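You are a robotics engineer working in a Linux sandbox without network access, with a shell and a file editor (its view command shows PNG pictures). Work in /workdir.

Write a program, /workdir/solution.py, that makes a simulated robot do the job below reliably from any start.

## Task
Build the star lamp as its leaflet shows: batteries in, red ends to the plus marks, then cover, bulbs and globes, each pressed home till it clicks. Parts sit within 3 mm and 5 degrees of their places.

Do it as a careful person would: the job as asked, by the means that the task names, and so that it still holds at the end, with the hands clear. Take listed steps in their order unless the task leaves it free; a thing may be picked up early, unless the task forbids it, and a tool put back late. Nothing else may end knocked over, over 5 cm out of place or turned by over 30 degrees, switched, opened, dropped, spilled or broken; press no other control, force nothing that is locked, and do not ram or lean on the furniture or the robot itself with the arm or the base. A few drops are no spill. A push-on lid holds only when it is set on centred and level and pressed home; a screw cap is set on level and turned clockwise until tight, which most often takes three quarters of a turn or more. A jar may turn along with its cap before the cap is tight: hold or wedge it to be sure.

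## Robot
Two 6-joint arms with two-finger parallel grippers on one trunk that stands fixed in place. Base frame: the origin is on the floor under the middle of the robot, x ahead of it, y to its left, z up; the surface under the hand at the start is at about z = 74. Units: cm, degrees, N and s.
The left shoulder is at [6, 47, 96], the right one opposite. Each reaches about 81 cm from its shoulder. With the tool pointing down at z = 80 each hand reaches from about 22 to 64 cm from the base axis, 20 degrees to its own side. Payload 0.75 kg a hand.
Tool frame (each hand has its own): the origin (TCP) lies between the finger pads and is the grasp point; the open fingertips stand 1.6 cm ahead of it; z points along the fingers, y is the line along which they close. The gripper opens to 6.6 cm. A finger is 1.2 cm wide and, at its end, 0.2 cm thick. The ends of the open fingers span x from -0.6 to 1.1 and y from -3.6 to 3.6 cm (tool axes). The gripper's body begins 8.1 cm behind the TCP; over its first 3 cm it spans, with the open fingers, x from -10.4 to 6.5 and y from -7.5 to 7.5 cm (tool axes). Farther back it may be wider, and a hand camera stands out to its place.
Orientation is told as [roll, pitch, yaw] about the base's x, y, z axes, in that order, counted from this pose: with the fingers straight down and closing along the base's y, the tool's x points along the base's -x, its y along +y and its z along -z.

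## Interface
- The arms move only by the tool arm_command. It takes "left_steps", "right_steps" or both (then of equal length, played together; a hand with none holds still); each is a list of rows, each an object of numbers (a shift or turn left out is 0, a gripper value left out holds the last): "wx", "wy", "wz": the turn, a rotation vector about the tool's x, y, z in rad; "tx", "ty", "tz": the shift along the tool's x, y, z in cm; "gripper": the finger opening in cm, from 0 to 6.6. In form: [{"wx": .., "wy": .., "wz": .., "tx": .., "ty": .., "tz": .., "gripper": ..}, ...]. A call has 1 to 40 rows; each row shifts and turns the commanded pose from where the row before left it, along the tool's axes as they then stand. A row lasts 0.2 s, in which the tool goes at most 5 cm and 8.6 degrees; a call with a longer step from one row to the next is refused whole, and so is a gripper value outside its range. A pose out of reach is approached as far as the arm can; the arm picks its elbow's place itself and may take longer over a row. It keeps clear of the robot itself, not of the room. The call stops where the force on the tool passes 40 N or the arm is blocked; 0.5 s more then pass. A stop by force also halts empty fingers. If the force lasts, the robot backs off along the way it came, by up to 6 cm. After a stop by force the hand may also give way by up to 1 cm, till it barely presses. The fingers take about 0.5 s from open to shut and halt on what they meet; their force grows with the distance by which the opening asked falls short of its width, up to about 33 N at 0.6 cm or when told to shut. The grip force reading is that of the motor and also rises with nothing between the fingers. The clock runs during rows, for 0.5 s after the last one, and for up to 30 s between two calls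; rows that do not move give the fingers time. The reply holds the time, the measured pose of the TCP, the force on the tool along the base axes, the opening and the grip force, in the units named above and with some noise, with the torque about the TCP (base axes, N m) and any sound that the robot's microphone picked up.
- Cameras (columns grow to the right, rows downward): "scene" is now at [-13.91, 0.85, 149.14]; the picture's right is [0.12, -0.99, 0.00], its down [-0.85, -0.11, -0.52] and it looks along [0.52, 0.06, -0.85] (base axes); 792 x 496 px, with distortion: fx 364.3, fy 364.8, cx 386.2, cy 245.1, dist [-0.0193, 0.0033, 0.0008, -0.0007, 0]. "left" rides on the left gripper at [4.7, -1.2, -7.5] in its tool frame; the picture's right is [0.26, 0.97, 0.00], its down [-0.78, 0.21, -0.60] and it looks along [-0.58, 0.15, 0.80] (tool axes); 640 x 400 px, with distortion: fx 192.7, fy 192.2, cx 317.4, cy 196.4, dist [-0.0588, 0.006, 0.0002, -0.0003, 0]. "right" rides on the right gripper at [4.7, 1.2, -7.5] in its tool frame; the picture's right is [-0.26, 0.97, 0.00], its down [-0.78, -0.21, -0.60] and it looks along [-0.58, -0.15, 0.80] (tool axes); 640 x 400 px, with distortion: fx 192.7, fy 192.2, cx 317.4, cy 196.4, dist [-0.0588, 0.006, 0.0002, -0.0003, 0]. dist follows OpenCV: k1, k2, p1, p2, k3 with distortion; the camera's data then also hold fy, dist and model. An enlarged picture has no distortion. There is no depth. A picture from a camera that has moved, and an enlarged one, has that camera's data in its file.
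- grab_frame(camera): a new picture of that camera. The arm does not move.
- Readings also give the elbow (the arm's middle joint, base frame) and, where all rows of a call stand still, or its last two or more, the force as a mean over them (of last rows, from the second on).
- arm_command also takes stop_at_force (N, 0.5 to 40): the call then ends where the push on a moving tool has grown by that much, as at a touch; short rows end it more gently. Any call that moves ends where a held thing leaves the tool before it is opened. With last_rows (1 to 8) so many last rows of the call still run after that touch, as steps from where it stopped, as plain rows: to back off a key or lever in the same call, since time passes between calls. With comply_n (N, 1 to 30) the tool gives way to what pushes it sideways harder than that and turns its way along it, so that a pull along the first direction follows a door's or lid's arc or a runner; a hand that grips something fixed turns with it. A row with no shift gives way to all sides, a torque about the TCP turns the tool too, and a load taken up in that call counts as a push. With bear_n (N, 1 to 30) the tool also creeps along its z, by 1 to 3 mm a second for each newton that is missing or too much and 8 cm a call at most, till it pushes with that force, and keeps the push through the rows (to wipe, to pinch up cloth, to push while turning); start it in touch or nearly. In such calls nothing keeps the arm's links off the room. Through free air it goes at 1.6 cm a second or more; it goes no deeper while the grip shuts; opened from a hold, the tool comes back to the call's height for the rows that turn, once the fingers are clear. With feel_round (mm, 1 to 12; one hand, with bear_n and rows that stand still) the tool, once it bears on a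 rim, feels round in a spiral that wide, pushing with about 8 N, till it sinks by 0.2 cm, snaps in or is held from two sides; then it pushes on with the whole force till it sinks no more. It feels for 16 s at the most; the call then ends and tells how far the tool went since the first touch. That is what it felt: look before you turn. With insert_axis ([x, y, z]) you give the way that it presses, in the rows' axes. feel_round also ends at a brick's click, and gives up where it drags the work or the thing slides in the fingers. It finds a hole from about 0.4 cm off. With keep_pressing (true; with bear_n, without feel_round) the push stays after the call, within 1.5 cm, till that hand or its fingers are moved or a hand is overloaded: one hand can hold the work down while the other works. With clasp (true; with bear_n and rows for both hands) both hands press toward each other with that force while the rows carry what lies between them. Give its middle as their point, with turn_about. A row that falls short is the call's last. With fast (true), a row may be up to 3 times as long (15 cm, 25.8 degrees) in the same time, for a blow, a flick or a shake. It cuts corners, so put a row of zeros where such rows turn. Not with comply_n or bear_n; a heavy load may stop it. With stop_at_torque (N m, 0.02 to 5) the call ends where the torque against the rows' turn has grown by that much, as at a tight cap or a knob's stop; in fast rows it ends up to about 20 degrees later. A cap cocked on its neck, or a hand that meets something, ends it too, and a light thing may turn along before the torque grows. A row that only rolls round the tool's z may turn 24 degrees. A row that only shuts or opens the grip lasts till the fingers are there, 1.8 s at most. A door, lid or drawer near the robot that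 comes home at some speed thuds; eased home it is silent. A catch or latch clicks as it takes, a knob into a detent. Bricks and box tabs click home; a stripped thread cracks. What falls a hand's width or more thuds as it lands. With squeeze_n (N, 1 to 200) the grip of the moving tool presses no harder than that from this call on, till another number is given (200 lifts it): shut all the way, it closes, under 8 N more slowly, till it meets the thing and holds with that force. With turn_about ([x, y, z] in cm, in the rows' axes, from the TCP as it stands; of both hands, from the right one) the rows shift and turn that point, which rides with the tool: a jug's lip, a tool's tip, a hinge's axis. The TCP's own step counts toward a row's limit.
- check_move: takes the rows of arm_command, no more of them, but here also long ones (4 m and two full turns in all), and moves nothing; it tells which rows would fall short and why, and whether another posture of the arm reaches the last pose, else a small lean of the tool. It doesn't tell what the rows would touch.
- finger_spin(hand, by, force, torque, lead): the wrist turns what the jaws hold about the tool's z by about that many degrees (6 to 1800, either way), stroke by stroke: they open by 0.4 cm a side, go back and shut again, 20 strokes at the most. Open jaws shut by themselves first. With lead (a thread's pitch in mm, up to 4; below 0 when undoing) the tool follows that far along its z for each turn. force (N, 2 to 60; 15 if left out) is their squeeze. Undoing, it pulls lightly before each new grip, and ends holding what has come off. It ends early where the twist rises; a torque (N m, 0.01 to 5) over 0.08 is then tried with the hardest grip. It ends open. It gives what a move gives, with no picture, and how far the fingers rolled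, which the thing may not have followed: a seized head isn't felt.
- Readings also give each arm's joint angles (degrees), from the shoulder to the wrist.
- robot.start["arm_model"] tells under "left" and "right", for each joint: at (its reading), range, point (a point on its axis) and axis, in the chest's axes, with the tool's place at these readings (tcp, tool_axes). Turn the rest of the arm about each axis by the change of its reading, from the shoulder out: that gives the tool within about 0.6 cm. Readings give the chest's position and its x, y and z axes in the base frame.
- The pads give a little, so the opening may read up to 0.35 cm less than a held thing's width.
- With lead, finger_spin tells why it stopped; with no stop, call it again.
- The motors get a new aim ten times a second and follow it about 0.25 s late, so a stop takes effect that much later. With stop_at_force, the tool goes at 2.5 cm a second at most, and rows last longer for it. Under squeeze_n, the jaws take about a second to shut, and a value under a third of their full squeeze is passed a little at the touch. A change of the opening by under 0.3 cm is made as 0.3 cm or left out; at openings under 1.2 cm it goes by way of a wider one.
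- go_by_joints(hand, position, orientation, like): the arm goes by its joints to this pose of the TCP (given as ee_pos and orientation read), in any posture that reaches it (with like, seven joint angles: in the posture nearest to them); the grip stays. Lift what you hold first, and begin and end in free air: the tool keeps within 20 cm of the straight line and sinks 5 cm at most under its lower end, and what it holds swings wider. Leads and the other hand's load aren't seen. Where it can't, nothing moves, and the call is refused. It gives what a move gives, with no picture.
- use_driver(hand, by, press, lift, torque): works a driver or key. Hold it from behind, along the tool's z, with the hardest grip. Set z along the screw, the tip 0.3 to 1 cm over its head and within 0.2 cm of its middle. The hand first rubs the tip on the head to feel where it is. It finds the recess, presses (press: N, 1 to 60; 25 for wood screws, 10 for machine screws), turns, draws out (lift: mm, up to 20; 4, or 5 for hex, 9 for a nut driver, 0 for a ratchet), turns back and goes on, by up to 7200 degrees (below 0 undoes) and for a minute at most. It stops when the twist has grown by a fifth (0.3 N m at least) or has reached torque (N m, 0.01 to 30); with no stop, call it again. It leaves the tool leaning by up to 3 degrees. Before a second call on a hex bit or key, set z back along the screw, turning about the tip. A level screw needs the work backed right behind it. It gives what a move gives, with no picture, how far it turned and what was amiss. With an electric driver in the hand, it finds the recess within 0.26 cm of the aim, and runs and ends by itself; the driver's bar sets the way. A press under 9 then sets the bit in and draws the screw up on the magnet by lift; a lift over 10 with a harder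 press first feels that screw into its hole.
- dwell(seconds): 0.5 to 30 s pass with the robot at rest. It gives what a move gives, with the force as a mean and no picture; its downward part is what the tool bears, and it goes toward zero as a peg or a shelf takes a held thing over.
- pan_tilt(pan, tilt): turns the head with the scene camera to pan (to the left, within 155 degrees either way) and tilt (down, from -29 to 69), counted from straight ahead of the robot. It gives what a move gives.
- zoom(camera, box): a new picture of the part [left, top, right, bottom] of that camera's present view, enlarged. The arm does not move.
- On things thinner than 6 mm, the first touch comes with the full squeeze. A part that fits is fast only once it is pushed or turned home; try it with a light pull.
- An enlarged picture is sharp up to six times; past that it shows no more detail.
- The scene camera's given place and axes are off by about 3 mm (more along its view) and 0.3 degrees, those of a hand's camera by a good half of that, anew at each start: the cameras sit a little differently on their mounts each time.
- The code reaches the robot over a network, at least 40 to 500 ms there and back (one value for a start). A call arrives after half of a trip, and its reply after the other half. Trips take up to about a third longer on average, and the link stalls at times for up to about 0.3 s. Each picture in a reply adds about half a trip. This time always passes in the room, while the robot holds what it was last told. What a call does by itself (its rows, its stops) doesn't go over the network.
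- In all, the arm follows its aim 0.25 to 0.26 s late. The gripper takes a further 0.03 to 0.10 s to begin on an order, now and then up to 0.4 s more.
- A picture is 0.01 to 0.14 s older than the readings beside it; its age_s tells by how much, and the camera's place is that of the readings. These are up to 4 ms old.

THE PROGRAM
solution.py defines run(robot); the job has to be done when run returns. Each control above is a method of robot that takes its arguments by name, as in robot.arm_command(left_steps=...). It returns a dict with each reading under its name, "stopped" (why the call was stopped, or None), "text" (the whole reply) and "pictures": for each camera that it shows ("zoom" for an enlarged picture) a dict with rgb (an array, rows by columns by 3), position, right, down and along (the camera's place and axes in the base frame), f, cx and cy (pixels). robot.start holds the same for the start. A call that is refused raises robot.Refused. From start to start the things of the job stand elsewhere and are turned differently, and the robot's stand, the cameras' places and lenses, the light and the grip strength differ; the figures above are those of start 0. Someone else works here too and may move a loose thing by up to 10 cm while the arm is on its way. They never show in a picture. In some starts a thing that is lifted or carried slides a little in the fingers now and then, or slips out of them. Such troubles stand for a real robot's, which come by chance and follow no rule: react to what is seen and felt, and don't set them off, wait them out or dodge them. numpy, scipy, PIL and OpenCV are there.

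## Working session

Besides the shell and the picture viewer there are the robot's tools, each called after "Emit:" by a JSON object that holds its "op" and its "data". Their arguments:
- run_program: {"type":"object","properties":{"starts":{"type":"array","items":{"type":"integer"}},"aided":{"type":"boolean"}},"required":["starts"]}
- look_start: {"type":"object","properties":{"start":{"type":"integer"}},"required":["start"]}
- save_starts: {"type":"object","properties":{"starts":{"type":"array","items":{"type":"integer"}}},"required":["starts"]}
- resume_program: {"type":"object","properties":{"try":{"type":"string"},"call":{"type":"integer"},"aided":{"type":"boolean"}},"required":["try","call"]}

Start 0 reads:
time_s: 0.0
left_ee_pos: [31.65, 15.92, 107.31]
left_orientation: [0.5, 0.4, 0.0]
left_force: [1.6, -0.2, 0.3]
left_moment: [-0.02, 0.02, 0.0]
left_width: 6.59
left_finger_force: 0.1
left_joint angles: [50.5, 9.1, 0.0, 75.9, 0.0, 95.6, 50.4]
left_elbow: [12.81, 38.81, 124.7]
right_ee_pos: [38.67, -15.86, 97.14]
right_orientation: [-0.5, 0.5, 0.1]
right_force: [0.1, 0.0, 0.3]
right_moment: [0.03, -0.02, 0.04]
right_width: 6.59
right_finger_force: 0.1
right_joint angles: [43.6, 19.9, 0.0, 79.9, 0.0, 81.0, 43.4]
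right_elbow: [17.39, -36.1, 122.2]
chest position: [-0.01, 0.01, 96.0]
chest axes: [[1.0, 0.0, 0.0], [0.0, 1.0, 0.0], [0.0, 0.0, 1.0]]
head pan, tilt: [7.1, 58.4]
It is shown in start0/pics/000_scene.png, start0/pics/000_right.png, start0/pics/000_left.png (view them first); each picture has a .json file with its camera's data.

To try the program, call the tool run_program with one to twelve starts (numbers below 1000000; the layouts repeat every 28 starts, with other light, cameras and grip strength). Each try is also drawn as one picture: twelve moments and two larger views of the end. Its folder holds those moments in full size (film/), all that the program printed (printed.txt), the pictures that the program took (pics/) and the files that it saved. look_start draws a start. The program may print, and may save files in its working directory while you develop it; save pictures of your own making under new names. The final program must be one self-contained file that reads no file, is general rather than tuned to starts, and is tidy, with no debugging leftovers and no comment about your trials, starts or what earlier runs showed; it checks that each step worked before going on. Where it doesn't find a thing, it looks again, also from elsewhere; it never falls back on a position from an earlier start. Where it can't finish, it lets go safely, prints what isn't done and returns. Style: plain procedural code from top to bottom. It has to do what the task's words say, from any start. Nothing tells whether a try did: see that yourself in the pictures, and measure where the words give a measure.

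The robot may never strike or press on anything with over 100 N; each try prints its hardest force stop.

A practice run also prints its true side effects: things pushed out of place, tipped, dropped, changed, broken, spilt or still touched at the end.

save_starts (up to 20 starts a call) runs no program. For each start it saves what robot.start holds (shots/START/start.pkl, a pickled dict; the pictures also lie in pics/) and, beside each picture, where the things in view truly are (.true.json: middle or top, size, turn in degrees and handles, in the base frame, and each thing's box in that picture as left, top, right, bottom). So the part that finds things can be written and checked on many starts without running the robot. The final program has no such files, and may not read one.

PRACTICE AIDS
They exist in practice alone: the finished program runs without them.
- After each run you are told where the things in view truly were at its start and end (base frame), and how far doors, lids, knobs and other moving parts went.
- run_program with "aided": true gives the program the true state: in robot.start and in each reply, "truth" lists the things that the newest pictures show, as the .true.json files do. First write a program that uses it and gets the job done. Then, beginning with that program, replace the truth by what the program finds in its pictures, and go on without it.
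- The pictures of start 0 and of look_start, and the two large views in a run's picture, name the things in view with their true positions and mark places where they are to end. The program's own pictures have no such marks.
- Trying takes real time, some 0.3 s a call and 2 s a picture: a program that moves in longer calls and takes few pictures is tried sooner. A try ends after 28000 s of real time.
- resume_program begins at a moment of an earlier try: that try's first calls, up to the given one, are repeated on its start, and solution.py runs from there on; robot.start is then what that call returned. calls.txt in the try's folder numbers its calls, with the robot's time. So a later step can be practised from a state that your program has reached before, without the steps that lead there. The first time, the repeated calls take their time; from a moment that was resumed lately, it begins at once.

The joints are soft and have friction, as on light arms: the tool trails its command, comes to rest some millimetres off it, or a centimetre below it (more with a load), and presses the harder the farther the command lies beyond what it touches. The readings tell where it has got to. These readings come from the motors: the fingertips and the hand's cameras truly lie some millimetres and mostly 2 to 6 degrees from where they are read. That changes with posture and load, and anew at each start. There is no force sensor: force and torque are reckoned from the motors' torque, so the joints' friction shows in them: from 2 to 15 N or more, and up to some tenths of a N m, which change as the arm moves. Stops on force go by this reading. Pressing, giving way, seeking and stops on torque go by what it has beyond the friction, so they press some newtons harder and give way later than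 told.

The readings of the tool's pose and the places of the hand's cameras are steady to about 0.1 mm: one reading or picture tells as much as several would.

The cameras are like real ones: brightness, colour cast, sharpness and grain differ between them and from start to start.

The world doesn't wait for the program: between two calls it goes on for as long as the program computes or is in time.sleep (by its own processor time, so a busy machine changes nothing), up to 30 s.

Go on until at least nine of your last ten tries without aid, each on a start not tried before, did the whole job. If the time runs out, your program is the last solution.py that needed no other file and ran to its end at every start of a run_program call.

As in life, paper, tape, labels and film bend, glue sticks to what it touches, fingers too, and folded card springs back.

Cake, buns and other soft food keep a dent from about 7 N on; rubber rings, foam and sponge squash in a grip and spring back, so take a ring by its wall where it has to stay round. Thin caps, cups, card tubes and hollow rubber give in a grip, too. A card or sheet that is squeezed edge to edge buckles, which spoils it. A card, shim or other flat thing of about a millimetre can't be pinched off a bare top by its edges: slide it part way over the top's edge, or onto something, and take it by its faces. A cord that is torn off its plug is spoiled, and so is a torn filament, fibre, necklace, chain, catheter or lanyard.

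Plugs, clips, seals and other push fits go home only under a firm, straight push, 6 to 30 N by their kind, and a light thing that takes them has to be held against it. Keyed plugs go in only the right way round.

```bash
cd /workdir; ls -laR . | head -60; cat start0/pics/*.json; nproc; free -g; python3 -c "import sys, numpy, scipy, cv2; print(sys.version, numpy.__version__, scipy.__version__, cv2.__version__)"
```

```text
.:
total 16
drwxr-xr-x  4 agent agent 4096 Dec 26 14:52 .
drwxr-xr-x 22 root  root  4096 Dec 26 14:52 ..
drwxr-xr-x  2 agent agent 4096 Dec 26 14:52 pics
drwxr-xr-x  3 agent agent 4096 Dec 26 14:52 start0

./pics:
total 8
drwxr-xr-x 2 agent agent 4096 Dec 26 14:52 .
drwxr-xr-x 4 agent agent 4096 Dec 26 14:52 ..

./start0:
total 12
drwxr-xr-x 3 agent agent 4096 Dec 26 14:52 .
drwxr-xr-x 4 agent agent 4096 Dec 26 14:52 ..
drwxr-xr-x 2 agent agent 4096 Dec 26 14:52 pics

./start0/pics:
total 1300
drwxr-xr-x 2 agent agent   4096 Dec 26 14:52 .
drwxr-xr-x 3 agent agent   4096 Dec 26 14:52 ..
-rw-r--r-- 1 agent agent    272 Jan  1  1970 000_left.json
-rw-r--r-- 1 agent agent 390091 Jan  1  1970 000_left.png
-rw-r--r-- 1 agent agent    275 Jan  1  1970 000_right.json
-rw-r--r-- 1 agent agent 358297 Jan  1  1970 000_right.png
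-rw-r--r-- 1 agent agent    275 Jan  1  1970 000_scene.json
-rw-r--r-- 1 agent agent 555377 Jan  1  1970 000_scene.png
{"position": [26.99, 14.7, 114.82], "right": [-0.2573, 0.9663, 0.0102], "down": [0.7793, 0.2013, 0.5934], "along": [0.5713, 0.1607, -0.8049], "f": 192.7, "cx": 317.4, "cy": 196.4, "fy": 192.2, "dist": [-0.0588, 0.006, 0.0002, -0.0003, 0], "model": "radial", "age_s": 0.03}{"position": [34.02, -14.55, 104.7], "right": [0.2521, 0.9676, -0.0101], "down": [0.7813, -0.1974, 0.5922], "along": [0.571, -0.1572, -0.8057], "f": 192.7, "cx": 317.4, "cy": 196.4, "fy": 192.2, "dist": [-0.0588, 0.006, 0.0002, -0.0003, 0], "model": "radial", "age_s": 0.022}{"position": [-13.91, 0.85, 149.14], "right": [0.1237, -0.9923, 0.0], "down": [-0.8456, -0.1054, -0.5234], "along": [0.5194, 0.0647, -0.8521], "f": 364.3, "cx": 386.2, "cy": 245.1, "fy": 364.8, "dist": [-0.0193, 0.0033, 0.0008, -0.0007, 0], "model": "radial", "age_s": 0.035}2
               total        used        free      shared  buff/cache   available
Mem:               3           0           3           0           0           3
Swap:              0           0           0
3.13.15 (main, Aug  5 2026, 12:25:43) [GCC 15.3.0] 2.3.5 1.16.1 4.12.0
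```

View /workdir/start0/pics/000_scene.png

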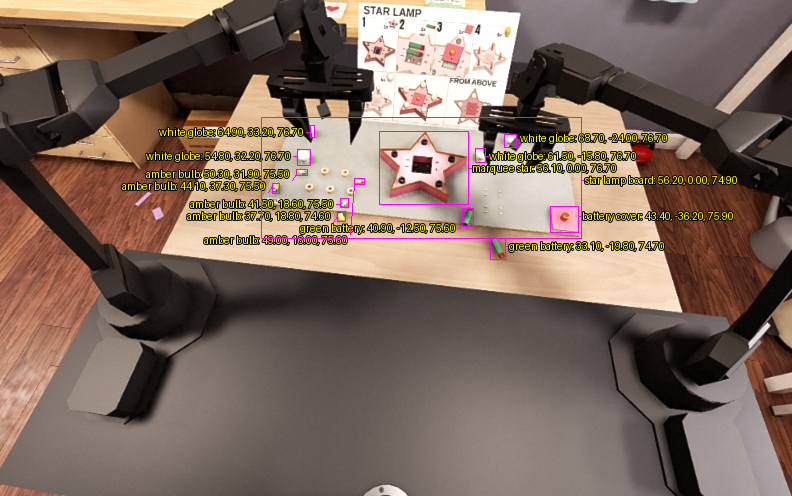

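View /workdir/start0/pics/000_right.png

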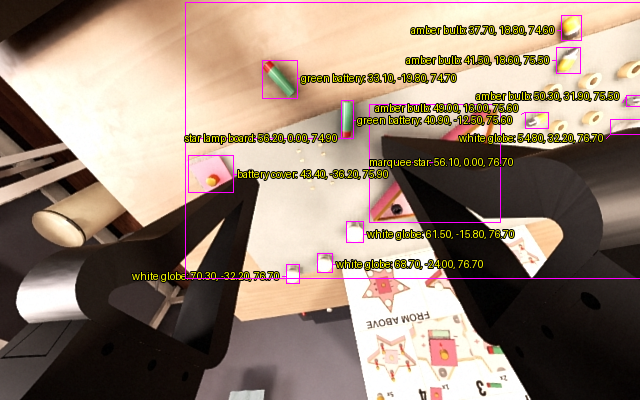

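View /workdir/start0/pics/000_left.png

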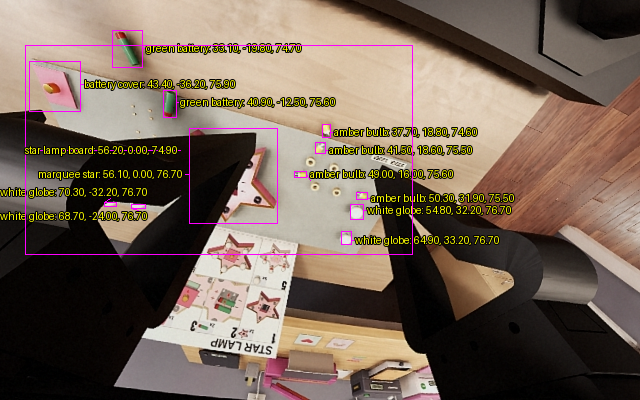

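Emit:
{"op": "save_starts", "data": {"starts": [0,1,2,3,4,5,6,7,8,9,10,11,12,13,14,15,16,17,18,19]}}

```text
shots/0: start.pkl, pics/000_scene.true.json, pics/000_right.true.json, pics/000_left.true.json
shots/1: start.pkl, pics/000_scene.true.json, pics/000_right.true.json, pics/000_left.true.json
shots/2: start.pkl, pics/000_scene.true.json, pics/000_right.true.json, pics/000_left.true.json
shots/3: start.pkl, pics/000_scene.true.json, pics/000_right.true.json, pics/000_left.true.json
shots/4: start.pkl, pics/000_scene.true.json, pics/000_right.true.json, pics/000_left.true.json
shots/5: start.pkl, pics/000_scene.true.json, pics/000_right.true.json, pics/000_left.true.json
shots/6: start.pkl, pics/000_scene.true.json, pics/000_right.true.json, pics/000_left.true.json
shots/7: start.pkl, pics/000_scene.true.json, pics/000_right.true.json, pics/000_left.true.json
shots/8: start.pkl, pics/000_scene.true.json, pics/000_right.true.json, pics/000_left.true.json
shots/9: start.pkl, pics/000_scene.true.json, pics/000_right.true.json, pics/000_left.true.json
shots/10: start.pkl, pics/000_scene.true.json, pics/000_right.true.json, pics/000_left.true.json
shots/11: start.pkl, pics/000_scene.true.json, pics/000_right.true.json, pics/000_left.true.json
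shots/12: start.pkl, pics/000_scene.true.json, pics/000_right.true.json, pics/000_left.true.json
shots/13: start.pkl, pics/000_scene.true.json, pics/000_right.true.json, pics/000_left.true.json
shots/14: start.pkl, pics/000_scene.true.json, pics/000_right.true.json, pics/000_left.true.json
shots/15: start.pkl, pics/000_scene.true.json, pics/000_right.true.json, pics/000_left.true.json
shots/16: start.pkl, pics/000_scene.true.json, pics/000_right.true.json, pics/000_left.true.json
shots/17: start.pkl, pics/000_scene.true.json, pics/000_right.true.json, pics/000_left.true.json
shots/18: start.pkl, pics/000_scene.true.json, pics/000_right.true.json, pics/000_left.true.json
shots/19: start.pkl, pics/000_scene.true.json, pics/000_right.true.json, pics/000_left.true.json
```

Emit:
{"op": "look_start", "data": {"start": 1}}

```text
time_s: 0.0
left_ee_pos: [34.24, 9.01, 97.08]
left_orientation: [0.7, 0.4, 0.0]
left_force: [-0.5, -0.6, 1.0]
left_moment: [0.0, 0.01, 0.01]
left_width: 6.59
left_finger_force: 0.1
left_joint angles: [53.4, 24.5, 0.0, 72.7, 0.0, 83.6, 53.3]
left_elbow: [16.6, 32.7, 120.79]
right_ee_pos: [30.61, -17.85, 108.06]
right_orientation: [-0.6, 0.4, 0.0]
right_force: [0.0, 0.3, -0.1]
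right_moment: [0.02, 0.01, 0.03]
right_width: 6.59
right_finger_force: 0.0
right_joint angles: [49.9, 4.9, 0.0, 80.0, 0.0, 95.8, 49.8]
right_elbow: [11.49, -40.5, 125.38]
chest position: [0.0, -0.0, 95.99]
chest axes: [[1.0, 0.0, 0.0], [0.0, 1.0, 0.0], [0.0, 0.0, 1.0]]
head pan, tilt: [10.5, 48.0]
pictures: runs/002_start1/pics/000_scene.png, runs/002_start1/pics/000_right.png, runs/002_start1/pics/000_left.png
```

```bash
cd /workdir; python3 -c "
import json
for t in json.load(open('shots/0/pics/000_scene.true.json')): print(t)
" || cat shots/0/pics/000_scene.true.json; python3 -c "
import pickle
s=pickle.load(open('shots/0/start.pkl','rb'))
for k,v in s.items():
    if k=='pictures':
        for c,p in v.items(): print(c,{a:(b if a!='rgb' else b.shape) for a,b in p.items()})
    else: print(k,':',v)
"
```

```text
time_s
things
stopped : None
text : time_s: 0.0
left_ee_pos: [31.65, 15.92, 107.31]
left_orientation: [0.5, 0.4, 0.0]
left_force: [1.6, -0.2, 0.3]
left_moment: [-0.02, 0.02, 0.0]
left_width: 6.59
left_finger_force: 0.1
left_joint angles: [50.5, 9.1, 0.0, 75.9, 0.0, 95.6, 50.4]
left_elbow: [12.81, 38.81, 124.7]
right_ee_pos: [38.67, -15.86, 97.14]
right_orientation: [-0.5, 0.5, 0.1]
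right_force: [0.1, 0.0, 0.3]
right_moment: [0.03, -0.02, 0.04]
right_width: 6.59
right_finger_force: 0.1
right_joint angles: [43.6, 19.9, 0.0, 79.9, 0.0, 81.0, 43.4]
right_elbow: [17.39, -36.1, 122.2]
chest position: [-0.01, 0.01, 96.0]
chest axes: [[1.0, 0.0, 0.0], [0.0, 1.0, 0.0], [0.0, 0.0, 1.0]]
head pan, tilt: [7.1, 58.4]
time_s : 0.0
left_ee_pos : [31.65, 15.92, 107.31]
left_orientation : [0.5, 0.4, 0.0]
left_force : [1.6, -0.2, 0.3]
left_moment : [-0.02, 0.02, 0.0]
left_width : 6.59
left_finger_force : 0.1
left_joint angles : [50.5, 9.1, 0.0, 75.9, 0.0, 95.6, 50.4]
left_elbow : [12.81, 38.81, 124.7]
right_ee_pos : [38.67, -15.86, 97.14]
right_orientation : [-0.5, 0.5, 0.1]
right_force : [0.1, 0.0, 0.3]
right_moment : [0.03, -0.02, 0.04]
right_width : 6.59
right_finger_force : 0.1
right_joint angles : [43.6, 19.9, 0.0, 79.9, 0.0, 81.0, 43.4]
right_elbow : [17.39, -36.1, 122.2]
chest position : [-0.01, 0.01, 96.0]
chest axes : [[1.0, 0.0, 0.0], [0.0, 1.0, 0.0], [0.0, 0.0, 1.0]]
head pan, tilt : [7.1, 58.4]
scene {'position': array([-13.91,   0.85, 149.14]), 'right': array([ 0.1237, -0.9923,  0.    ]), 'down': array([-0.8456, -0.1054, -0.5234]), 'along': array([ 0.5194,  0.0647, -0.8521]), 'f': 364.3, 'cx': 386.2, 'cy': 245.1, 'fy': 364.8, 'dist': array([-0.0193,  0.0033,  0.0008, -0.0007,  0.    ]), 'model': 'radial', 'age_s': 0.035, 'rgb': (496, 792, 3)}
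right {'position': array([ 34.02, -14.55, 104.7 ]), 'right': array([ 0.2521,  0.9676, -0.0101]), 'down': array([ 0.7813, -0.1974,  0.5922]), 'along': array([ 0.571 , -0.1572, -0.8057]), 'f': 192.7, 'cx': 317.4, 'cy': 196.4, 'fy': 192.2, 'dist': array([-0.0588,  0.006 ,  0.0002, -0.0003,  0.    ]), 'model': 'radial', 'age_s': 0.022, 'rgb': (400, 640, 3)}
left {'position': array([ 26.99,  14.7 , 114.82]), 'right': array([-0.2573,  0.9663,  0.0102]), 'down': array([0.7793, 0.2013, 0.5934]), 'along': array([ 0.5713,  0.1607, -0.8049]), 'f': 192.7, 'cx': 317.4, 'cy': 196.4, 'fy': 192.2, 'dist': array([-0.0588,  0.006 ,  0.0002, -0.0003,  0.    ]), 'model': 'radial', 'age_s': 0.03, 'rgb': (400, 640, 3)}
arm_model : {'left': {'at': [50.45, 9.12, 0.0, 75.92, 0.01, 95.64, 50.4], 'range': [[-175.0, 175.0], [-104.0, 70.0], [0.0, 0.0], [2.0, 178.0], [-175.0, 175.0], [-105.0, 126.0], [-175.0, 175.0]], 'point': [[6.0, 47.0, -4.8], [6.0, 47.0, 0.0], [6.0, 47.0, 0.0], [12.77, 38.8, 28.68], [25.46, 23.44, 30.41], [31.8, 15.75, 31.27], [31.72, 15.85, 20.8]], 'axis': [[0.0, 0.0, -1.0], [0.7711, 0.6367, 0.0], [0.0, 0.0, 0.0], [0.7711, 0.6367, 0.0], [-0.6343, 0.7682, -0.0866], [0.7711, 0.6367, -0.0002], [0.0077, -0.009, 0.9999]], 'slides': [False, False, False, False, False, False, False], 'tcp': [31.65, 15.93, 11.3], 'tool_axes': [[-1.0, 0.0001, 0.0069], [0.0002, 1.0, 0.009], [-0.0069, 0.009, -0.9999]]}, 'right': {'at': [43.63, 19.87, 0.0, 79.88, 0.01, 80.95, 43.45], 'range': [[-175.0, 175.0], [-104.0, 70.0], [0.0, 0.0], [2.0, 178.0], [-175.0, 175.0], [-105.0, 126.0], [-175.0, 175.0]], 'point': [[6.0, -47.0, -4.81], [6.0, -47.0, 0.0], [6.0, -47.0, 0.0], [17.43, -36.1, 26.19], [31.7, -22.5, 22.81], [38.84, -15.7, 21.11], [38.74, -15.79, 10.64]], 'axis': [[0.0, 0.0, 1.0], [-0.69, 0.7238, 0.0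], [0.0, 0.0, 0.0], [-0.69, 0.7238, 0.0], [0.7134, 0.68, -0.1692], [-0.69, 0.7238, 0.0001], [-0.0089, -0.0083, -0.9999]], 'slides': [False, False, False, False, False, False, False], 'tcp': [38.67, -15.87, 1.14], 'tool_axes': [[-1.0, -0.0023, 0.0081], [-0.0024, 1.0, -0.0083], [-0.0081, -0.0083, -0.9999]]}}
```

View /workdir/runs/002_start1/pics/000_scene.png

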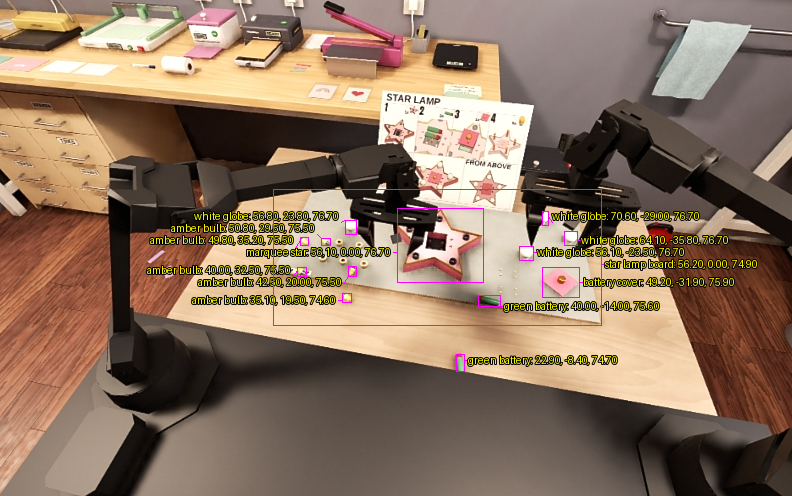

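```bash
cd /workdir; python3 -c "
import json
d=json.load(open('shots/0/pics/000_scene.true.json'))
for t in d['things']: print(t)
for s in range(20):
    seen={}
    for c in ['scene','left','right']:
        for t in json.load(open(f'shots/{s}/pics/000_{c}.true.json'))['things']:
            k=(t['name'],tuple(t.get('middle',t.get('top'))))
            seen[k]=t
    print('--',s,len(seen))
    if s<4:
      for k in sorted(seen):
        t=dict(seen[k]); t.pop('box',None); print('  ',t)
"
```

```text
{'name': 'marquee star', 'centre': [56.1, 0.0, 76.7], 'size': [23.8, 22.6, 3.7], 'yaw': -90.0, 'tilt': 0, 'foot_top_z': [74.9, 78.6], 'box': [379, 131, 468, 204]}
{'name': 'green battery', 'centre': [33.1, -19.8, 74.7], 'size': [5.0, 1.4, 1.4], 'yaw': -155.0, 'tilt': 0, 'foot_top_z': [74.0, 75.4], 'box': [490, 238, 505, 259]}
{'name': 'green battery', 'centre': [40.9, -12.5, 75.6], 'size': [5.0, 1.4, 1.4], 'yaw': -15.0, 'tilt': 9, 'foot_top_z': [74.8, 76.4], 'box': [462, 208, 473, 226]}
{'name': 'battery cover', 'centre': [43.4, -36.2, 75.9], 'size': [6.0, 7.0, 2.0], 'yaw': -90.0, 'tilt': 0, 'foot_top_z': [74.9, 76.9], 'box': [550, 206, 578, 232]}
{'name': 'amber bulb', 'centre': [49.0, 16.0, 75.6], 'size': [1.3, 1.3, 2.6], 'yaw': 15.0, 'tilt': 90, 'foot_top_z': [74.8, 76.3], 'box': [354, 178, 364, 184]}
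{'name': 'amber bulb', 'centre': [37.7, 18.8, 74.6], 'size': [1.3, 1.3, 2.6], 'yaw': -147.0, 'tilt': 90, 'foot_top_z': [74.0, 75.3], 'box': [337, 211, 345, 221]}
{'name': 'amber bulb', 'centre': [41.5, 18.6, 75.5], 'size': [1.3, 1.3, 2.6], 'yaw': 67.0, 'tilt': 90, 'foot_top_z': [74.8, 76.3], 'box': [340, 198, 348, 207]}
{'name': 'amber bulb', 'centre': [50.3, 31.9, 75.5], 'size': [1.3, 1.3, 2.6], 'yaw': -14.0, 'tilt': 90, 'foot_top_z': [74.8, 76.3], 'box': [296, 169, 307, 175]}
{'name': 'amber bulb', 'centre': [44.1, 37.3, 75.5], 'size': [1.3, 1.3, 2.6], 'yaw': -96.0, 'tilt': 90, 'foot_top_z': [74.8, 76.3], 'box': [272, 183, 279, 193]}
{'name': 'white globe', 'centre': [54.8, 32.2, 76.7], 'size': [3.2, 3.2, 3.7], 'yaw': 39.0, 'tilt': 0, 'foot_top_z': [74.9, 78.6], 'box': [297, 149, 310, 165]}
{'name': 'white globe', 'centre': [64.9, 33.2, 76.7], 'size': [3.2, 3.2, 3.7], 'yaw': 54.0, 'tilt': 0, 'foot_top_z': [74.9, 78.6], 'box': [310, 125, 314, 137]}
{'name': 'white globe', 'centre': [61.5, -15.8, 76.7], 'size': [3.2, 3.2, 3.7], 'yaw': -32.0, 'tilt': 0, 'foot_top_z': [74.9, 78.6], 'box': [475, 148, 485, 162]}
{'name': 'white globe', 'centre': [68.7, -24.0, 76.7], 'size': [3.2, 3.2, 3.7], 'yaw': -53.0, 'tilt': 0, 'foot_top_z': [74.9, 78.6], 'box': [504, 134, 516, 147]}
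{'name': 'white globe', 'centre': [70.3, -32.2, 76.7], 'size': [3.2, 3.2, 3.7], 'yaw': 75.0, 'tilt': 0, 'foot_top_z': [74.9, 78.6]}
{'name': 'star lamp board', 'centre': [56.2, 0.0, 74.9], 'size': [80.0, 34.0, 1.9], 'yaw': -90.0, 'tilt': 0, 'foot_top_z': [74.0, 75.9], 'box': [261, 117, 581, 238]}Traceback (most recent call last):
  File "<string>", line 9, in <module>
    k=(t['name'],tuple(t.get('middle',t.get('top'))))
                 ~~~~~^^^^^^^^^^^^^^^^^^^^^^^^^^^^^^
TypeError: 'NoneType' object is not iterable
```

Emit:
{"op": "save_starts", "data": {"starts": [20,21,22,23,24,25,26,27,28,29]}}

```text
shots/20: start.pkl, pics/000_scene.true.json, pics/000_right.true.json, pics/000_left.true.json
shots/21: start.pkl, pics/000_scene.true.json, pics/000_right.true.json, pics/000_left.true.json
shots/22: start.pkl, pics/000_scene.true.json, pics/000_right.true.json, pics/000_left.true.json
shots/23: start.pkl, pics/000_scene.true.json, pics/000_right.true.json, pics/000_left.true.json
shots/24: start.pkl, pics/000_scene.true.json, pics/000_right.true.json, pics/000_left.true.json
shots/25: start.pkl, pics/000_scene.true.json, pics/000_right.true.json, pics/000_left.true.json
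shots/26: start.pkl, pics/000_scene.true.json, pics/000_right.true.json, pics/000_left.true.json
shots/27: start.pkl, pics/000_scene.true.json, pics/000_right.true.json, pics/000_left.true.json
shots/28: start.pkl, pics/000_scene.true.json, pics/000_right.true.json, pics/000_left.true.json
shots/29: start.pkl, pics/000_scene.true.json, pics/000_right.true.json, pics/000_left.true.json
```

```bash
cd /workdir; cat > tr.py <<'E'
import json
def things(s):
    seen={}
    for c in ['scene','left','right']:
        for t in json.load(open(f'shots/{s}/pics/000_{c}.true.json'))['things']:
            seen[(t['name'],tuple(t['centre']))]=t
    return [seen[k] for k in sorted(seen)]
E
python3 -c "
from tr import *
for s in range(30):
    T=things(s)
    print('--',s,len(T), ' '.join(f\"{t['name'].split()[-1][:3]}({t['centre'][0]:.0f},{t['centre'][1]:.0f},{t['centre'][2]:.1f};{t['yaw']:.0f},{t['tilt']})\" for t in T))
print(set((t['name'],tuple(t['size'])) for s in range(30) for t in things(s)))
"; python3 -c "
import cv2,numpy as np
ims=[cv2.imread(f'/workdir/shots/{s}/pics/000_scene.png') for s in range(2,8)]
cv2.imwrite('/workdir/pics/m.png',np.vstack([np.hstack(ims[i:i+2]) for i in (0,2,4)]))"
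```

```text
-- 0 15 bul(38,19,74.6;-147,90) bul(42,19,75.5;67,90) bul(44,37,75.5;-96,90) bul(49,16,75.6;15,90) bul(50,32,75.5;-14,90) cov(43,-36,75.9;-90,0) bat(33,-20,74.7;-155,0) bat(41,-12,75.6;-15,9) sta(56,0,76.7;-90,0) boa(56,0,74.9;-90,0) glo(55,32,76.7;39,0) glo(62,-16,76.7;-32,0) glo(65,33,76.7;54,0) glo(69,-24,76.7;-53,0) glo(70,-32,76.7;75,0)
-- 1 15 bul(35,20,74.6;-119,90) bul(40,32,75.5;-27,90) bul(42,20,75.5;122,90) bul(50,35,75.5;-33,90) bul(51,30,75.5;-20,90) cov(49,-32,75.9;-132,0) bat(23,-8,74.7;10,0) bat(40,-14,75.6;83,0) sta(56,0,76.7;-90,0) boa(56,0,74.9;-90,0) glo(56,-24,76.7;-172,0) glo(57,24,76.7;163,0) glo(64,-36,76.7;28,0) glo(68,24,76.7;-37,0) glo(71,-29,76.7;-170,0)
-- 2 15 bul(31,-17,74.7;17,90) bul(42,14,75.6;43,90) bul(42,26,75.6;67,90) bul(46,26,75.5;-1,90) bul(50,28,75.5;-80,90) cov(48,-35,75.9;-77,0) bat(35,-27,74.7;49,23) bat(48,-43,75.6;-107,9) sta(56,-5,76.7;-90,0) boa(56,-5,74.9;-90,0) glo(57,-41,76.7;-71,0) glo(59,26,76.7;123,0) glo(64,22,76.7;-138,0) glo(65,-38,76.7;49,0) glo(68,-25,76.7;-90,0)
-- 3 15 bul(38,-15,74.6;-101,90) bul(40,29,75.5;-54,90) bul(42,33,75.5;3,90) bul(43,19,75.5;-70,90) bul(48,16,75.5;-29,90) cov(43,-27,75.9;9,0) bat(42,-16,75.6;-91,0) bat(51,-35,75.6;67,0) sta(56,0,76.7;-90,0) boa(56,0,74.9;-90,0) glo(56,-29,76.7;1,0) glo(59,27,76.7;104,0) glo(60,32,76.7;36,0) glo(68,-15,76.7;90,0) glo(71,-26,76.7;150,0)
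-- 4 15 bul(42,28,75.5;7,90) bul(44,25,75.5;-158,90) bul(44,31,75.5;55,90) bul(48,37,75.5;-11,90) bul(51,29,75.5;-35,90) cov(49,-31,75.9;-99,0) bat(26,-0,74.7;46,0) bat(30,-21,74.7;0,0) sta(56,0,76.7;-90,0) boa(56,0,74.9;-90,0) glo(56,22,76.7;-145,0) glo(57,34,76.7;58,0) glo(57,-24,76.7;-124,0) glo(60,-33,76.7;-35,0) glo(67,-31,76.7;31,0)
-- 5 14 bul(40,33,74.7;162,90) bul(42,13,74.6;171,90) bul(46,20,75.5;-7,90) bul(49,25,75.5;-75,90) bul(53,14,75.5;82,90) cov(50,-41,75.9;-123,0) bat(36,-20,74.7;-48,0) bat(40,-30,74.7;-75,0) sta(61,-5,76.7;-90,0) glo(58,18,76.7;-63,0) glo(63,-39,76.7;-127,0) glo(65,-21,76.7;28,0) glo(68,-34,76.7;-23,0) glo(73,18,76.7;3,0)
-- 6 15 bul(40,35,75.5;-42,90) bul(42,18,75.5;-146,90) bul(43,26,75.5;-98,90) bul(44,37,75.5;173,90) bul(49,28,75.5;177,90) cov(48,-33,75.9;9,0) bat(38,-13,75.4;175,16) bat(43,-23,75.7;-122,3) sta(56,0,76.7;-90,0) boa(56,0,74.9;-90,0) glo(57,-32,76.7;-164,0) glo(58,35,76.7;59,0) glo(59,-20,76.7;23,0) glo(63,36,76.7;85,0) glo(69,-20,76.7;-47,0)
-- 7 15 bul(30,15,74.6;43,90) bul(31,21,74.7;124,90) bul(33,20,74.6;-167,90) bul(42,15,75.6;-17,90) bul(50,33,75.5;44,90) cov(45,-42,75.9;153,0) bat(32,-16,74.7;-126,38) bat(44,-32,75.6;125,9) sta(56,-5,76.7;-90,0) boa(56,-5,74.9;-90,0) glo(56,-39,76.7;-3,0) glo(56,20,76.7;88,0) glo(64,-40,76.7;31,0) glo(67,17,76.7;-67,0) glo(72,-29,76.7;-10,0)
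-- 8 15 bul(29,18,74.6;-54,90) bul(34,17,74.6;31,90) bul(42,38,75.5;-39,90) bul(44,33,75.5;-40,90) bul(48,-14,75.5;-36,90) cov(47,-26,75.9;-171,0) bat(25,-9,74.7;26,0) bat(43,-37,75.6;177,0) sta(56,0,76.7;-90,0) boa(56,0,74.9;-90,0) glo(58,-25,76.7;-66,0) glo(62,30,76.7;-72,0) glo(62,-32,76.7;-178,0) glo(65,-20,76.7;162,0) glo(69,29,76.7;128,0)
-- 9 15 bul(31,11,74.6;33,90) bul(36,12,74.6;104,90) bul(44,28,75.5;-54,90) bul(47,16,75.6;-63,90) bul(51,12,75.5;-27,90) cov(43,-38,75.9;-10,0) bat(37,-24,75.2;-27,159) bat(45,-29,75.6;122,9) sta(56,-5,76.7;-90,0) boa(56,-5,74.9;-90,0) glo(54,-28,76.7;-12,0) glo(57,-40,76.7;-110,0) glo(63,12,76.7;3,0) glo(68,17,76.7;-173,0) glo(69,-20,76.7;42,0)
-- 10 15 bul(40,17,75.6;-16,90) bul(43,34,75.5;-19,90) bul(44,20,75.5;44,90) bul(45,38,75.5;-13,90) bul(48,33,75.6;-43,90) cov(38,-20,75.7;108,11) bat(46,-26,75.6;-84,9) bat(51,-28,75.6;-20,9) sta(56,0,76.7;-90,0) boa(56,0,74.9;-90,0) glo(52,-38,76.7;42,0) glo(53,36,76.7;59,0) glo(58,34,76.7;59,0) glo(59,-26,76.7;-72,0) glo(71,-32,76.7;-116,0)
-- 11 15 bul(27,17,74.6;-19,90) bul(35,23,74.6;-1,90) bul(46,35,75.5;23,90) bul(50,22,75.5;45,90) bul(50,38,75.5;45,90) cov(47,-29,75.9;-90,0) bat(42,-16,75.6;-102,0) bat(45,-38,75.6;-58,0) sta(56,0,76.7;-90,0) boa(56,0,74.9;-90,0) glo(53,17,76.7;155,0) glo(54,-27,76.7;-150,0) glo(57,-36,76.7;-116,0) glo(66,25,76.7;-110,0) glo(73,-25,76.7;-153,0)
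-- 12 14 bul(42,16,75.5;-62,90) bul(44,22,75.5;64,90) bul(47,22,75.5;-56,90) bul(50,32,75.6;-25,90) bul(50,36,75.5;-82,90) cov(36,-24,75.5;51,7) bat(46,-20,75.6;78,9) bat(51,-37,75.6;87,9) sta(56,0,76.7;-90,0) glo(57,-36,76.7;-57,0) glo(62,25,76.7;-139,0) glo(64,-34,76.7;-72,0) glo(66,19,76.7;139,0) glo(67,-27,76.7;-149,0)
-- 13 15 bul(38,-8,74.6;83,90) bul(41,36,75.5;70,90) bul(43,26,75.5;11,90) bul(46,21,75.5;-118,90) bul(46,33,75.5;-68,90) cov(51,-24,75.9;-176,0) bat(38,-16,75.4;-180,16) bat(46,-36,75.6;-38,0) sta(56,0,76.7;-90,0) boa(56,0,74.9;-90,0) glo(51,31,76.7;-118,0) glo(61,-23,76.7;115,0) glo(61,36,76.7;12,0) glo(68,-23,76.7;27,0) glo(71,10,76.7;-82,0)
-- 14 15 bul(26,22,74.6;-162,90) bul(40,36,75.5;-15,90) bul(41,27,75.5;64,90) bul(46,38,75.5;42,90) bul(51,23,75.5;-1,90) cov(51,-36,75.9;-81,0) bat(34,-20,74.7;2,0) bat(47,-24,75.6;-60,0) sta(56,0,76.7;-90,0) boa(56,0,74.9;-90,0) glo(53,35,76.7;57,0) glo(57,16,76.7;14,0) glo(64,-20,76.7;176,0) glo(68,-31,76.7;130,0) glo(71,-24,76.7;100,0)
-- 15 15 bul(34,18,74.6;-133,90) bul(42,17,74.6;-47,90) bul(47,27,75.5;-148,90) bul(51,27,75.5;43,90) bul(56,33,75.5;73,90) cov(45,-29,75.9;-104,0) bat(33,-20,74.7;-2,0) bat(47,-41,75.6;-15,0) sta(61,-5,76.7;-90,0) boa(61,-5,74.9;-90,0) glo(60,-38,76.7;-137,0) glo(64,25,76.7;-84,0) glo(69,-39,76.7;28,0) glo(72,21,76.7;-150,0) glo(77,-36,76.7;-13,0)
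-- 16 15 bul(38,11,74.6;-166,90) bul(41,12,75.6;163,90) bul(45,21,75.5;-90,90) bul(48,6,75.6;72,90) bul(51,26,75.5;-36,90) cov(44,-43,75.9;59,0) bat(35,-22,74.7;-41,108) bat(50,-32,75.6;-142,9) sta(56,-10,76.7;-90,0) boa(56,-10,74.9;-90,0) glo(59,-42,76.7;33,0) glo(65,21,76.7;156,0) glo(65,6,76.7;-105,0) glo(66,-43,76.7;161,0) glo(69,-27,76.7;-60,0)
-- 17 15 bul(28,10,74.6;50,90) bul(38,20,74.6;-159,90) bul(40,25,75.5;34,90) bul(46,26,75.5;-80,90) bul(50,29,75.5;80,90) cov(40,-28,75.9;82,0) bat(30,-14,74.7;145,0) bat(46,-40,75.6;165,0) sta(56,-5,76.7;-90,0) boa(56,-5,74.9;-90,0) glo(54,-36,76.7;-65,0) glo(56,-21,76.7;21,0) glo(60,-41,76.7;-20,0) glo(61,12,76.7;-22,0) glo(61,24,76.7;-56,0)
-- 18 15 bul(37,33,74.6;113,90) bul(42,24,74.6;-112,90) bul(44,31,75.5;121,90) bul(52,24,75.5;-55,90) bul(54,34,75.5;33,90) cov(48,-28,75.9;-163,0) bat(33,-16,74.7;149,0) bat(51,-20,75.6;175,0) sta(61,5,76.7;-90,0) boa(61,5,74.9;-90,0) glo(59,24,76.7;127,0) glo(61,-15,76.7;-167,0) glo(64,-28,76.7;-172,0) glo(70,-28,76.7;-58,0) glo(75,20,76.7;168,0)
-- 19 15 bul(34,4,74.6;170,90) bul(40,28,75.5;36,90) bul(42,48,75.5;-54,90) bul(47,47,75.5;-40,90) bul(50,37,75.5;-72,90) cov(47,-27,75.9;-5,0) bat(29,-10,74.7;142,0) bat(50,-19,75.6;-73,0) sta(56,10,76.7;-90,0) boa(56,10,74.9;-90,0) glo(55,-26,76.7;-83,0) glo(61,-26,76.7;12,0) glo(63,39,76.7;-1,0) glo(64,45,76.7;89,0) glo(65,-18,76.7;-71,0)
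-- 20 15 bul(35,24,74.6;178,90) bul(36,22,74.6;142,90) bul(37,36,74.6;121,90) bul(41,28,75.6;-66,90) bul(50,32,75.5;44,90) cov(46,-34,75.9;-50,0) bat(40,-10,75.6;-30,9) bat(46,-24,75.6;149,9) sta(56,0,76.7;-90,0) boa(56,0,74.9;-90,0) glo(53,-25,76.7;-161,0) glo(60,-31,76.7;-116,0) glo(60,25,76.7;180,0) glo(65,-17,76.7;-166,0) glo(66,24,76.7;-107,0)
-- 21 15 bul(37,34,74.6;-145,90) bul(43,23,75.6;56,90) bul(43,18,75.5;-41,90) bul(48,38,75.6;2,90) bul(49,20,75.5;-13,90) cov(44,-27,75.9;0,0) bat(26,-1,74.7;-157,0) bat(50,-16,75.6;15,9) sta(56,0,76.7;-90,0) boa(56,0,74.9;-90,0) glo(53,34,76.7;-128,0) glo(57,-20,76.7;-33,0) glo(58,17,76.7;57,0) glo(68,-29,76.7;-73,0) glo(68,-18,76.7;66,0)
-- 22 15 bul(30,26,74.6;23,90) bul(41,26,75.5;-38,90) bul(44,38,75.5;-107,90) bul(45,25,75.5;20,90) bul(48,29,75.5;-59,90) cov(45,-26,75.9;-87,0) bat(28,-10,74.7;-91,0) bat(44,-14,75.6;-90,3) sta(56,5,76.7;-90,0) boa(56,5,74.9;-90,0) glo(55,-27,76.7;-28,0) glo(55,-21,76.7;-15,0) glo(62,34,76.7;-49,0) glo(65,28,76.7;-66,0) glo(70,-25,76.7;-85,0)
-- 23 15 bul(30,29,74.6;-139,90) bul(33,46,74.6;-28,90) bul(40,36,75.6;151,90) bul(46,30,75.5;-90,90) bul(48,43,75.5;77,90) cov(36,-10,75.5;52,8) bat(28,-1,74.7;67,0) bat(48,-15,75.6;171,9) sta(56,10,76.7;-90,0) boa(56,10,74.9;-90,0) glo(56,-21,76.7;142,0) glo(59,44,76.7;53,0) glo(64,-26,76.7;-51,0) glo(65,-16,76.7;164,0) glo(70,18,76.7;-98,0)
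-- 24 15 bul(30,22,74.6;19,90) bul(35,36,74.6;-18,90) bul(40,31,75.5;-51,90) bul(48,18,75.5;-43,90) bul(48,25,75.5;-40,90) cov(48,-34,75.9;-94,0) bat(28,-8,74.7;66,0) bat(40,-20,75.6;-97,0) sta(56,0,76.7;-90,0) boa(56,0,74.9;-90,0) glo(56,-28,76.7;179,0) glo(61,-19,76.7;-85,0) glo(62,28,76.7;-91,0) glo(66,34,76.7;-116,0) glo(71,-26,76.7;-34,0)
-- 25 15 bul(35,14,74.6;-43,90) bul(39,12,75.5;-66,90) bul(41,28,75.5;-18,90) bul(46,14,75.5;26,90) bul(49,31,75.5;-24,90) cov(48,-33,75.9;-138,0) bat(33,-14,74.7;-166,0) bat(50,-24,75.6;90,3) sta(56,-5,76.7;-90,0) boa(56,-5,74.9;-90,0) glo(52,27,76.7;100,0) glo(58,-30,76.7;11,0) glo(65,-40,76.7;-176,0) glo(68,-28,76.7;-58,0) glo(69,21,76.7;-105,0)
-- 26 15 bul(35,24,74.6;3,90) bul(37,21,74.7;-148,90) bul(41,31,75.5;-164,90) bul(43,25,75.5;165,90) bul(46,26,75.5;-123,90) cov(50,-24,75.9;-18,0) bat(28,0,74.7;55,0) bat(48,-12,75.6;-91,153) sta(56,5,76.7;-90,0) boa(56,5,74.9;-90,0) glo(53,37,76.7;48,0) glo(62,-23,76.7;37,0) glo(63,-30,76.7;20,0) glo(66,27,76.7;-162,0) glo(72,-25,76.7;23,0)
-- 27 15 bul(29,18,74.6;58,90) bul(38,16,74.6;-95,90) bul(42,19,75.5;-78,90) bul(49,20,75.5;19,90) bul(50,37,75.5;-48,90) cov(47,-29,75.9;-90,0) bat(26,-22,74.7;-41,0) bat(50,-37,75.6;165,0) sta(56,0,76.7;-90,0) boa(56,0,74.9;-90,0) glo(55,-28,76.7;-72,0) glo(55,28,76.7;-7,0) glo(63,-25,76.7;-32,0) glo(68,-34,76.7;-113,0) glo(68,19,76.7;-127,0)
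-- 28 15 bul(38,19,74.6;-147,90) bul(42,19,75.5;67,90) bul(44,37,75.5;-96,90) bul(49,16,75.6;15,90) bul(50,32,75.5;-14,90) cov(43,-36,75.9;-90,0) bat(33,-20,74.7;-155,0) bat(41,-12,75.6;-15,9) sta(56,0,76.7;-90,0) boa(56,0,74.9;-90,0) glo(55,32,76.7;39,0) glo(62,-16,76.7;-32,0) glo(65,33,76.7;54,0) glo(69,-24,76.7;-53,0) glo(70,-32,76.7;75,0)
-- 29 15 bul(35,20,74.6;-119,90) bul(40,32,75.5;-27,90) bul(42,20,75.5;122,90) bul(50,35,75.5;-33,90) bul(51,30,75.5;-20,90) cov(49,-32,75.9;-132,0) bat(23,-8,74.7;10,0) bat(40,-14,75.6;83,0) sta(56,0,76.7;-90,0) boa(56,0,74.9;-90,0) glo(56,-24,76.7;-172,0) glo(57,24,76.7;163,0) glo(64,-36,76.7;28,0) glo(68,24,76.7;-37,0) glo(71,-29,76.7;-170,0)
{('star lamp board', (80.0, 34.0, 1.9)), ('amber bulb', (1.3, 1.3, 2.6)), ('battery cover', (6.0, 7.0, 2.0)), ('marquee star', (23.8, 22.6, 3.7)), ('white globe', (3.2, 3.2, 3.7)), ('green battery', (5.0, 1.4, 1.4))}
```

View /workdir/pics/m.png

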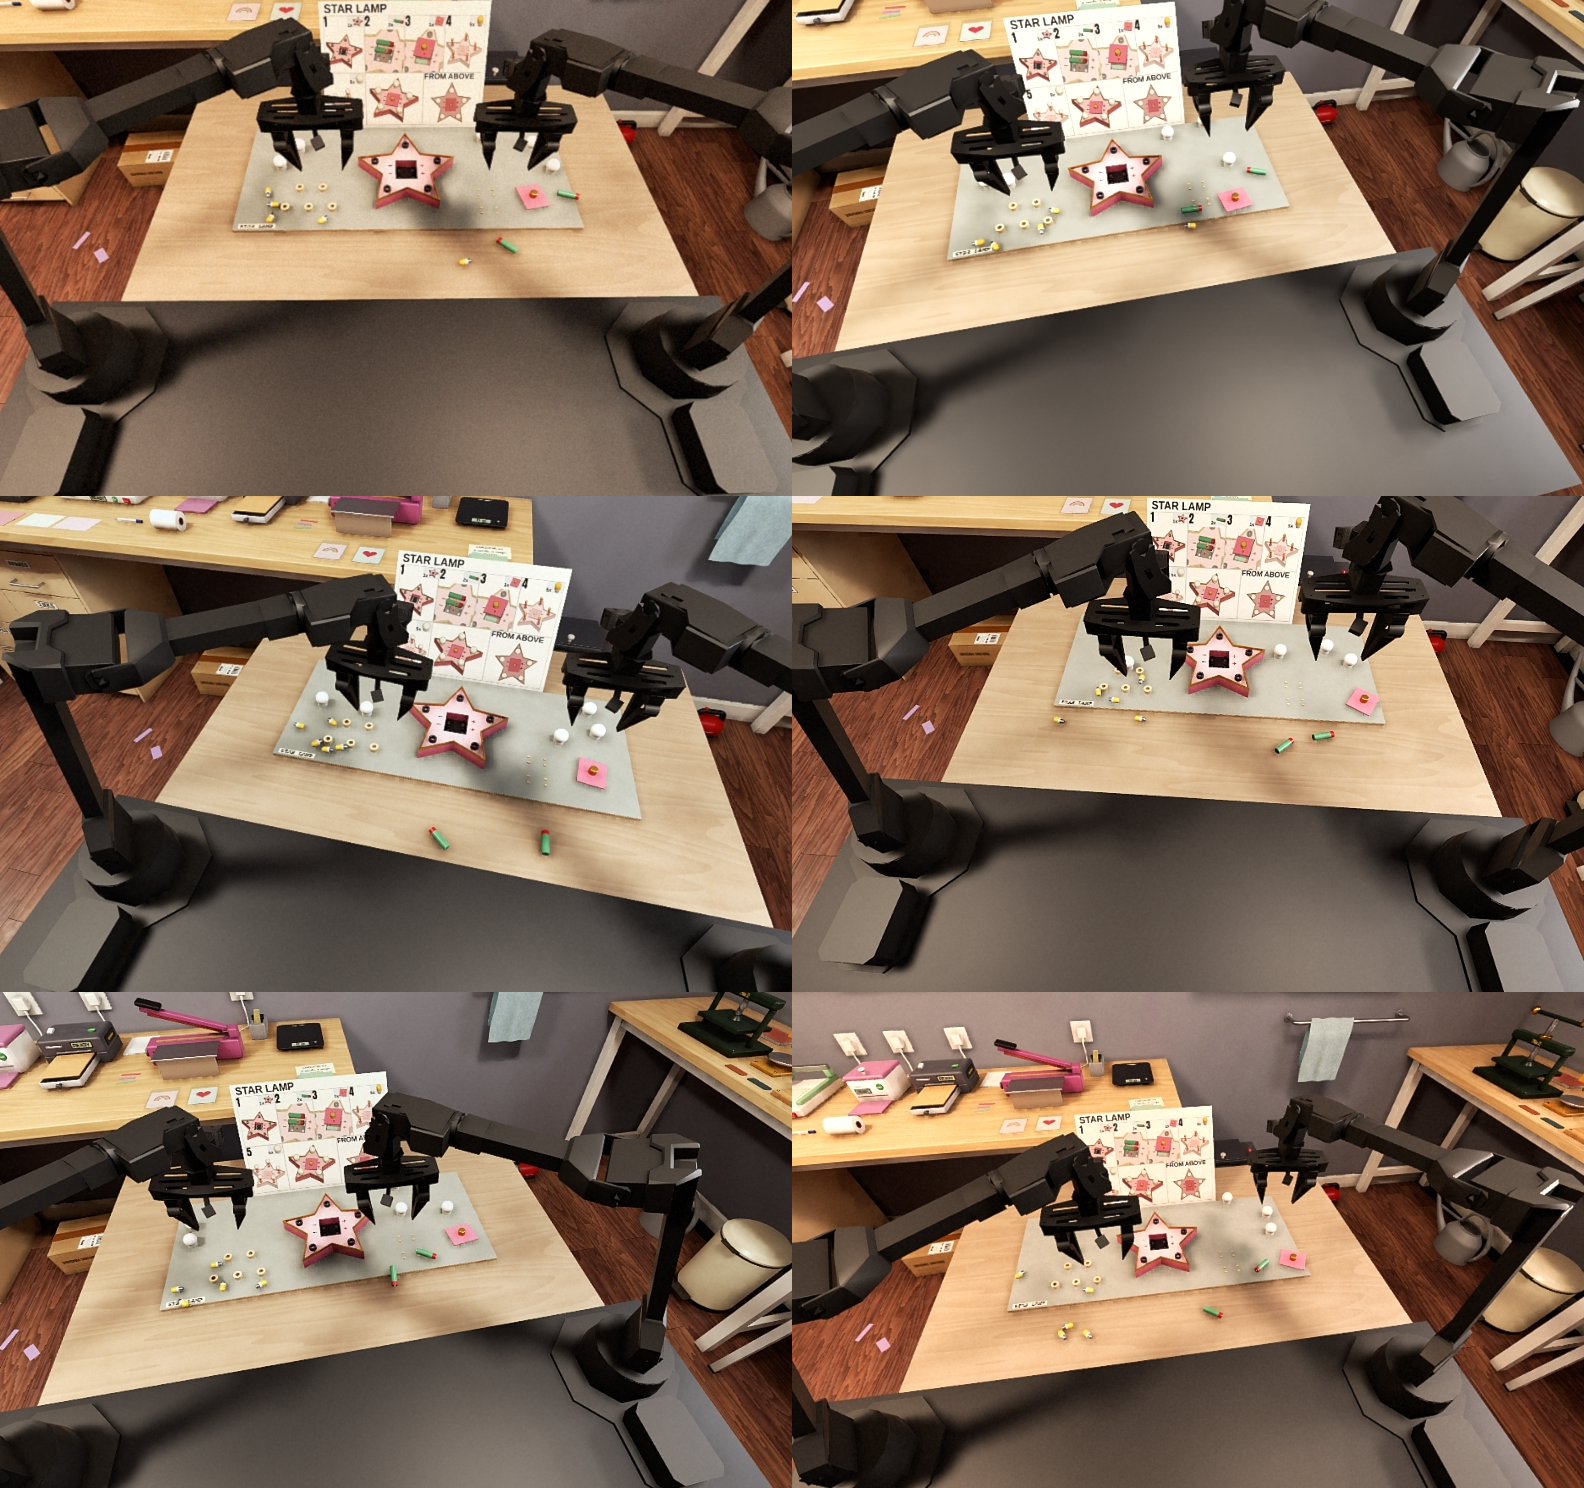

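```bash
cd /workdir; cat > solution.py <<'E'
import numpy as np, pickle
from scipy.spatial.transform import Rotation as Rot
R0=np.diag([-1.,1.,-1.])
def pose(r,h):
    return np.array(r[h+'_ee_pos']), Rot.from_euler('xyz',r[h+'_orientation'],degrees=True).as_matrix()@R0
def rows_to(p0,Ra,p1,Rb,n):
    rows=[];rv=Rot.from_matrix(Ra.T@Rb).as_rotvec()/n;R=Ra
    for i in range(n):
        t=R.T@(p1-p0)/n
        rows.append(dict(tx=t[0],ty=t[1],tz=t[2],wx=rv[0],wy=rv[1],wz=rv[2]))
        R=R@Rot.from_rotvec(rv).as_matrix()
    return rows
def proj(c,P):
    d=np.array(P)-c['position'];z=d@c['along']
    return c['cx']+c['f']*(d@c['right'])/z,c['cy']+c['f']*(d@c['down'])/z
def run(robot):
    r=robot.start
    pl,Rl=pose(r,'left');pr,Rr=pose(r,'right')
    r=robot.arm_command(left_steps=rows_to(pl,Rl,np.array([30,50,108.]),R0,12),right_steps=rows_to(pr,Rr,np.array([30,-50,108.]),R0,12))
    print(r['text']);print(r['pictures'].keys())
    r=robot.pan_tilt(pan=0,tilt=45);print(r['text'])
    r=robot.grab_frame(camera='scene');print(r['text']);c=r['pictures']['scene']
    for P,w in [((77,0,92),95),((77,9,98),45),((77,-9,98),45),((77,9,84),45),((77,-9,84),45),((56,0,77),55),((56,0,77),25),((45,25,75),66),((42,-25,75),80),((60,-25,75),66)]:
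        u,v=proj(c,P)
        z=robot.zoom(camera='scene',box=[u-w,v-w*.7,u+w,v+w*.7]);p=z['pictures']['zoom']
        print(z['text'],p['rgb'].shape,p['f'],p['cx'],p['cy'],p['along'])
E
```

```text
(no output)
```

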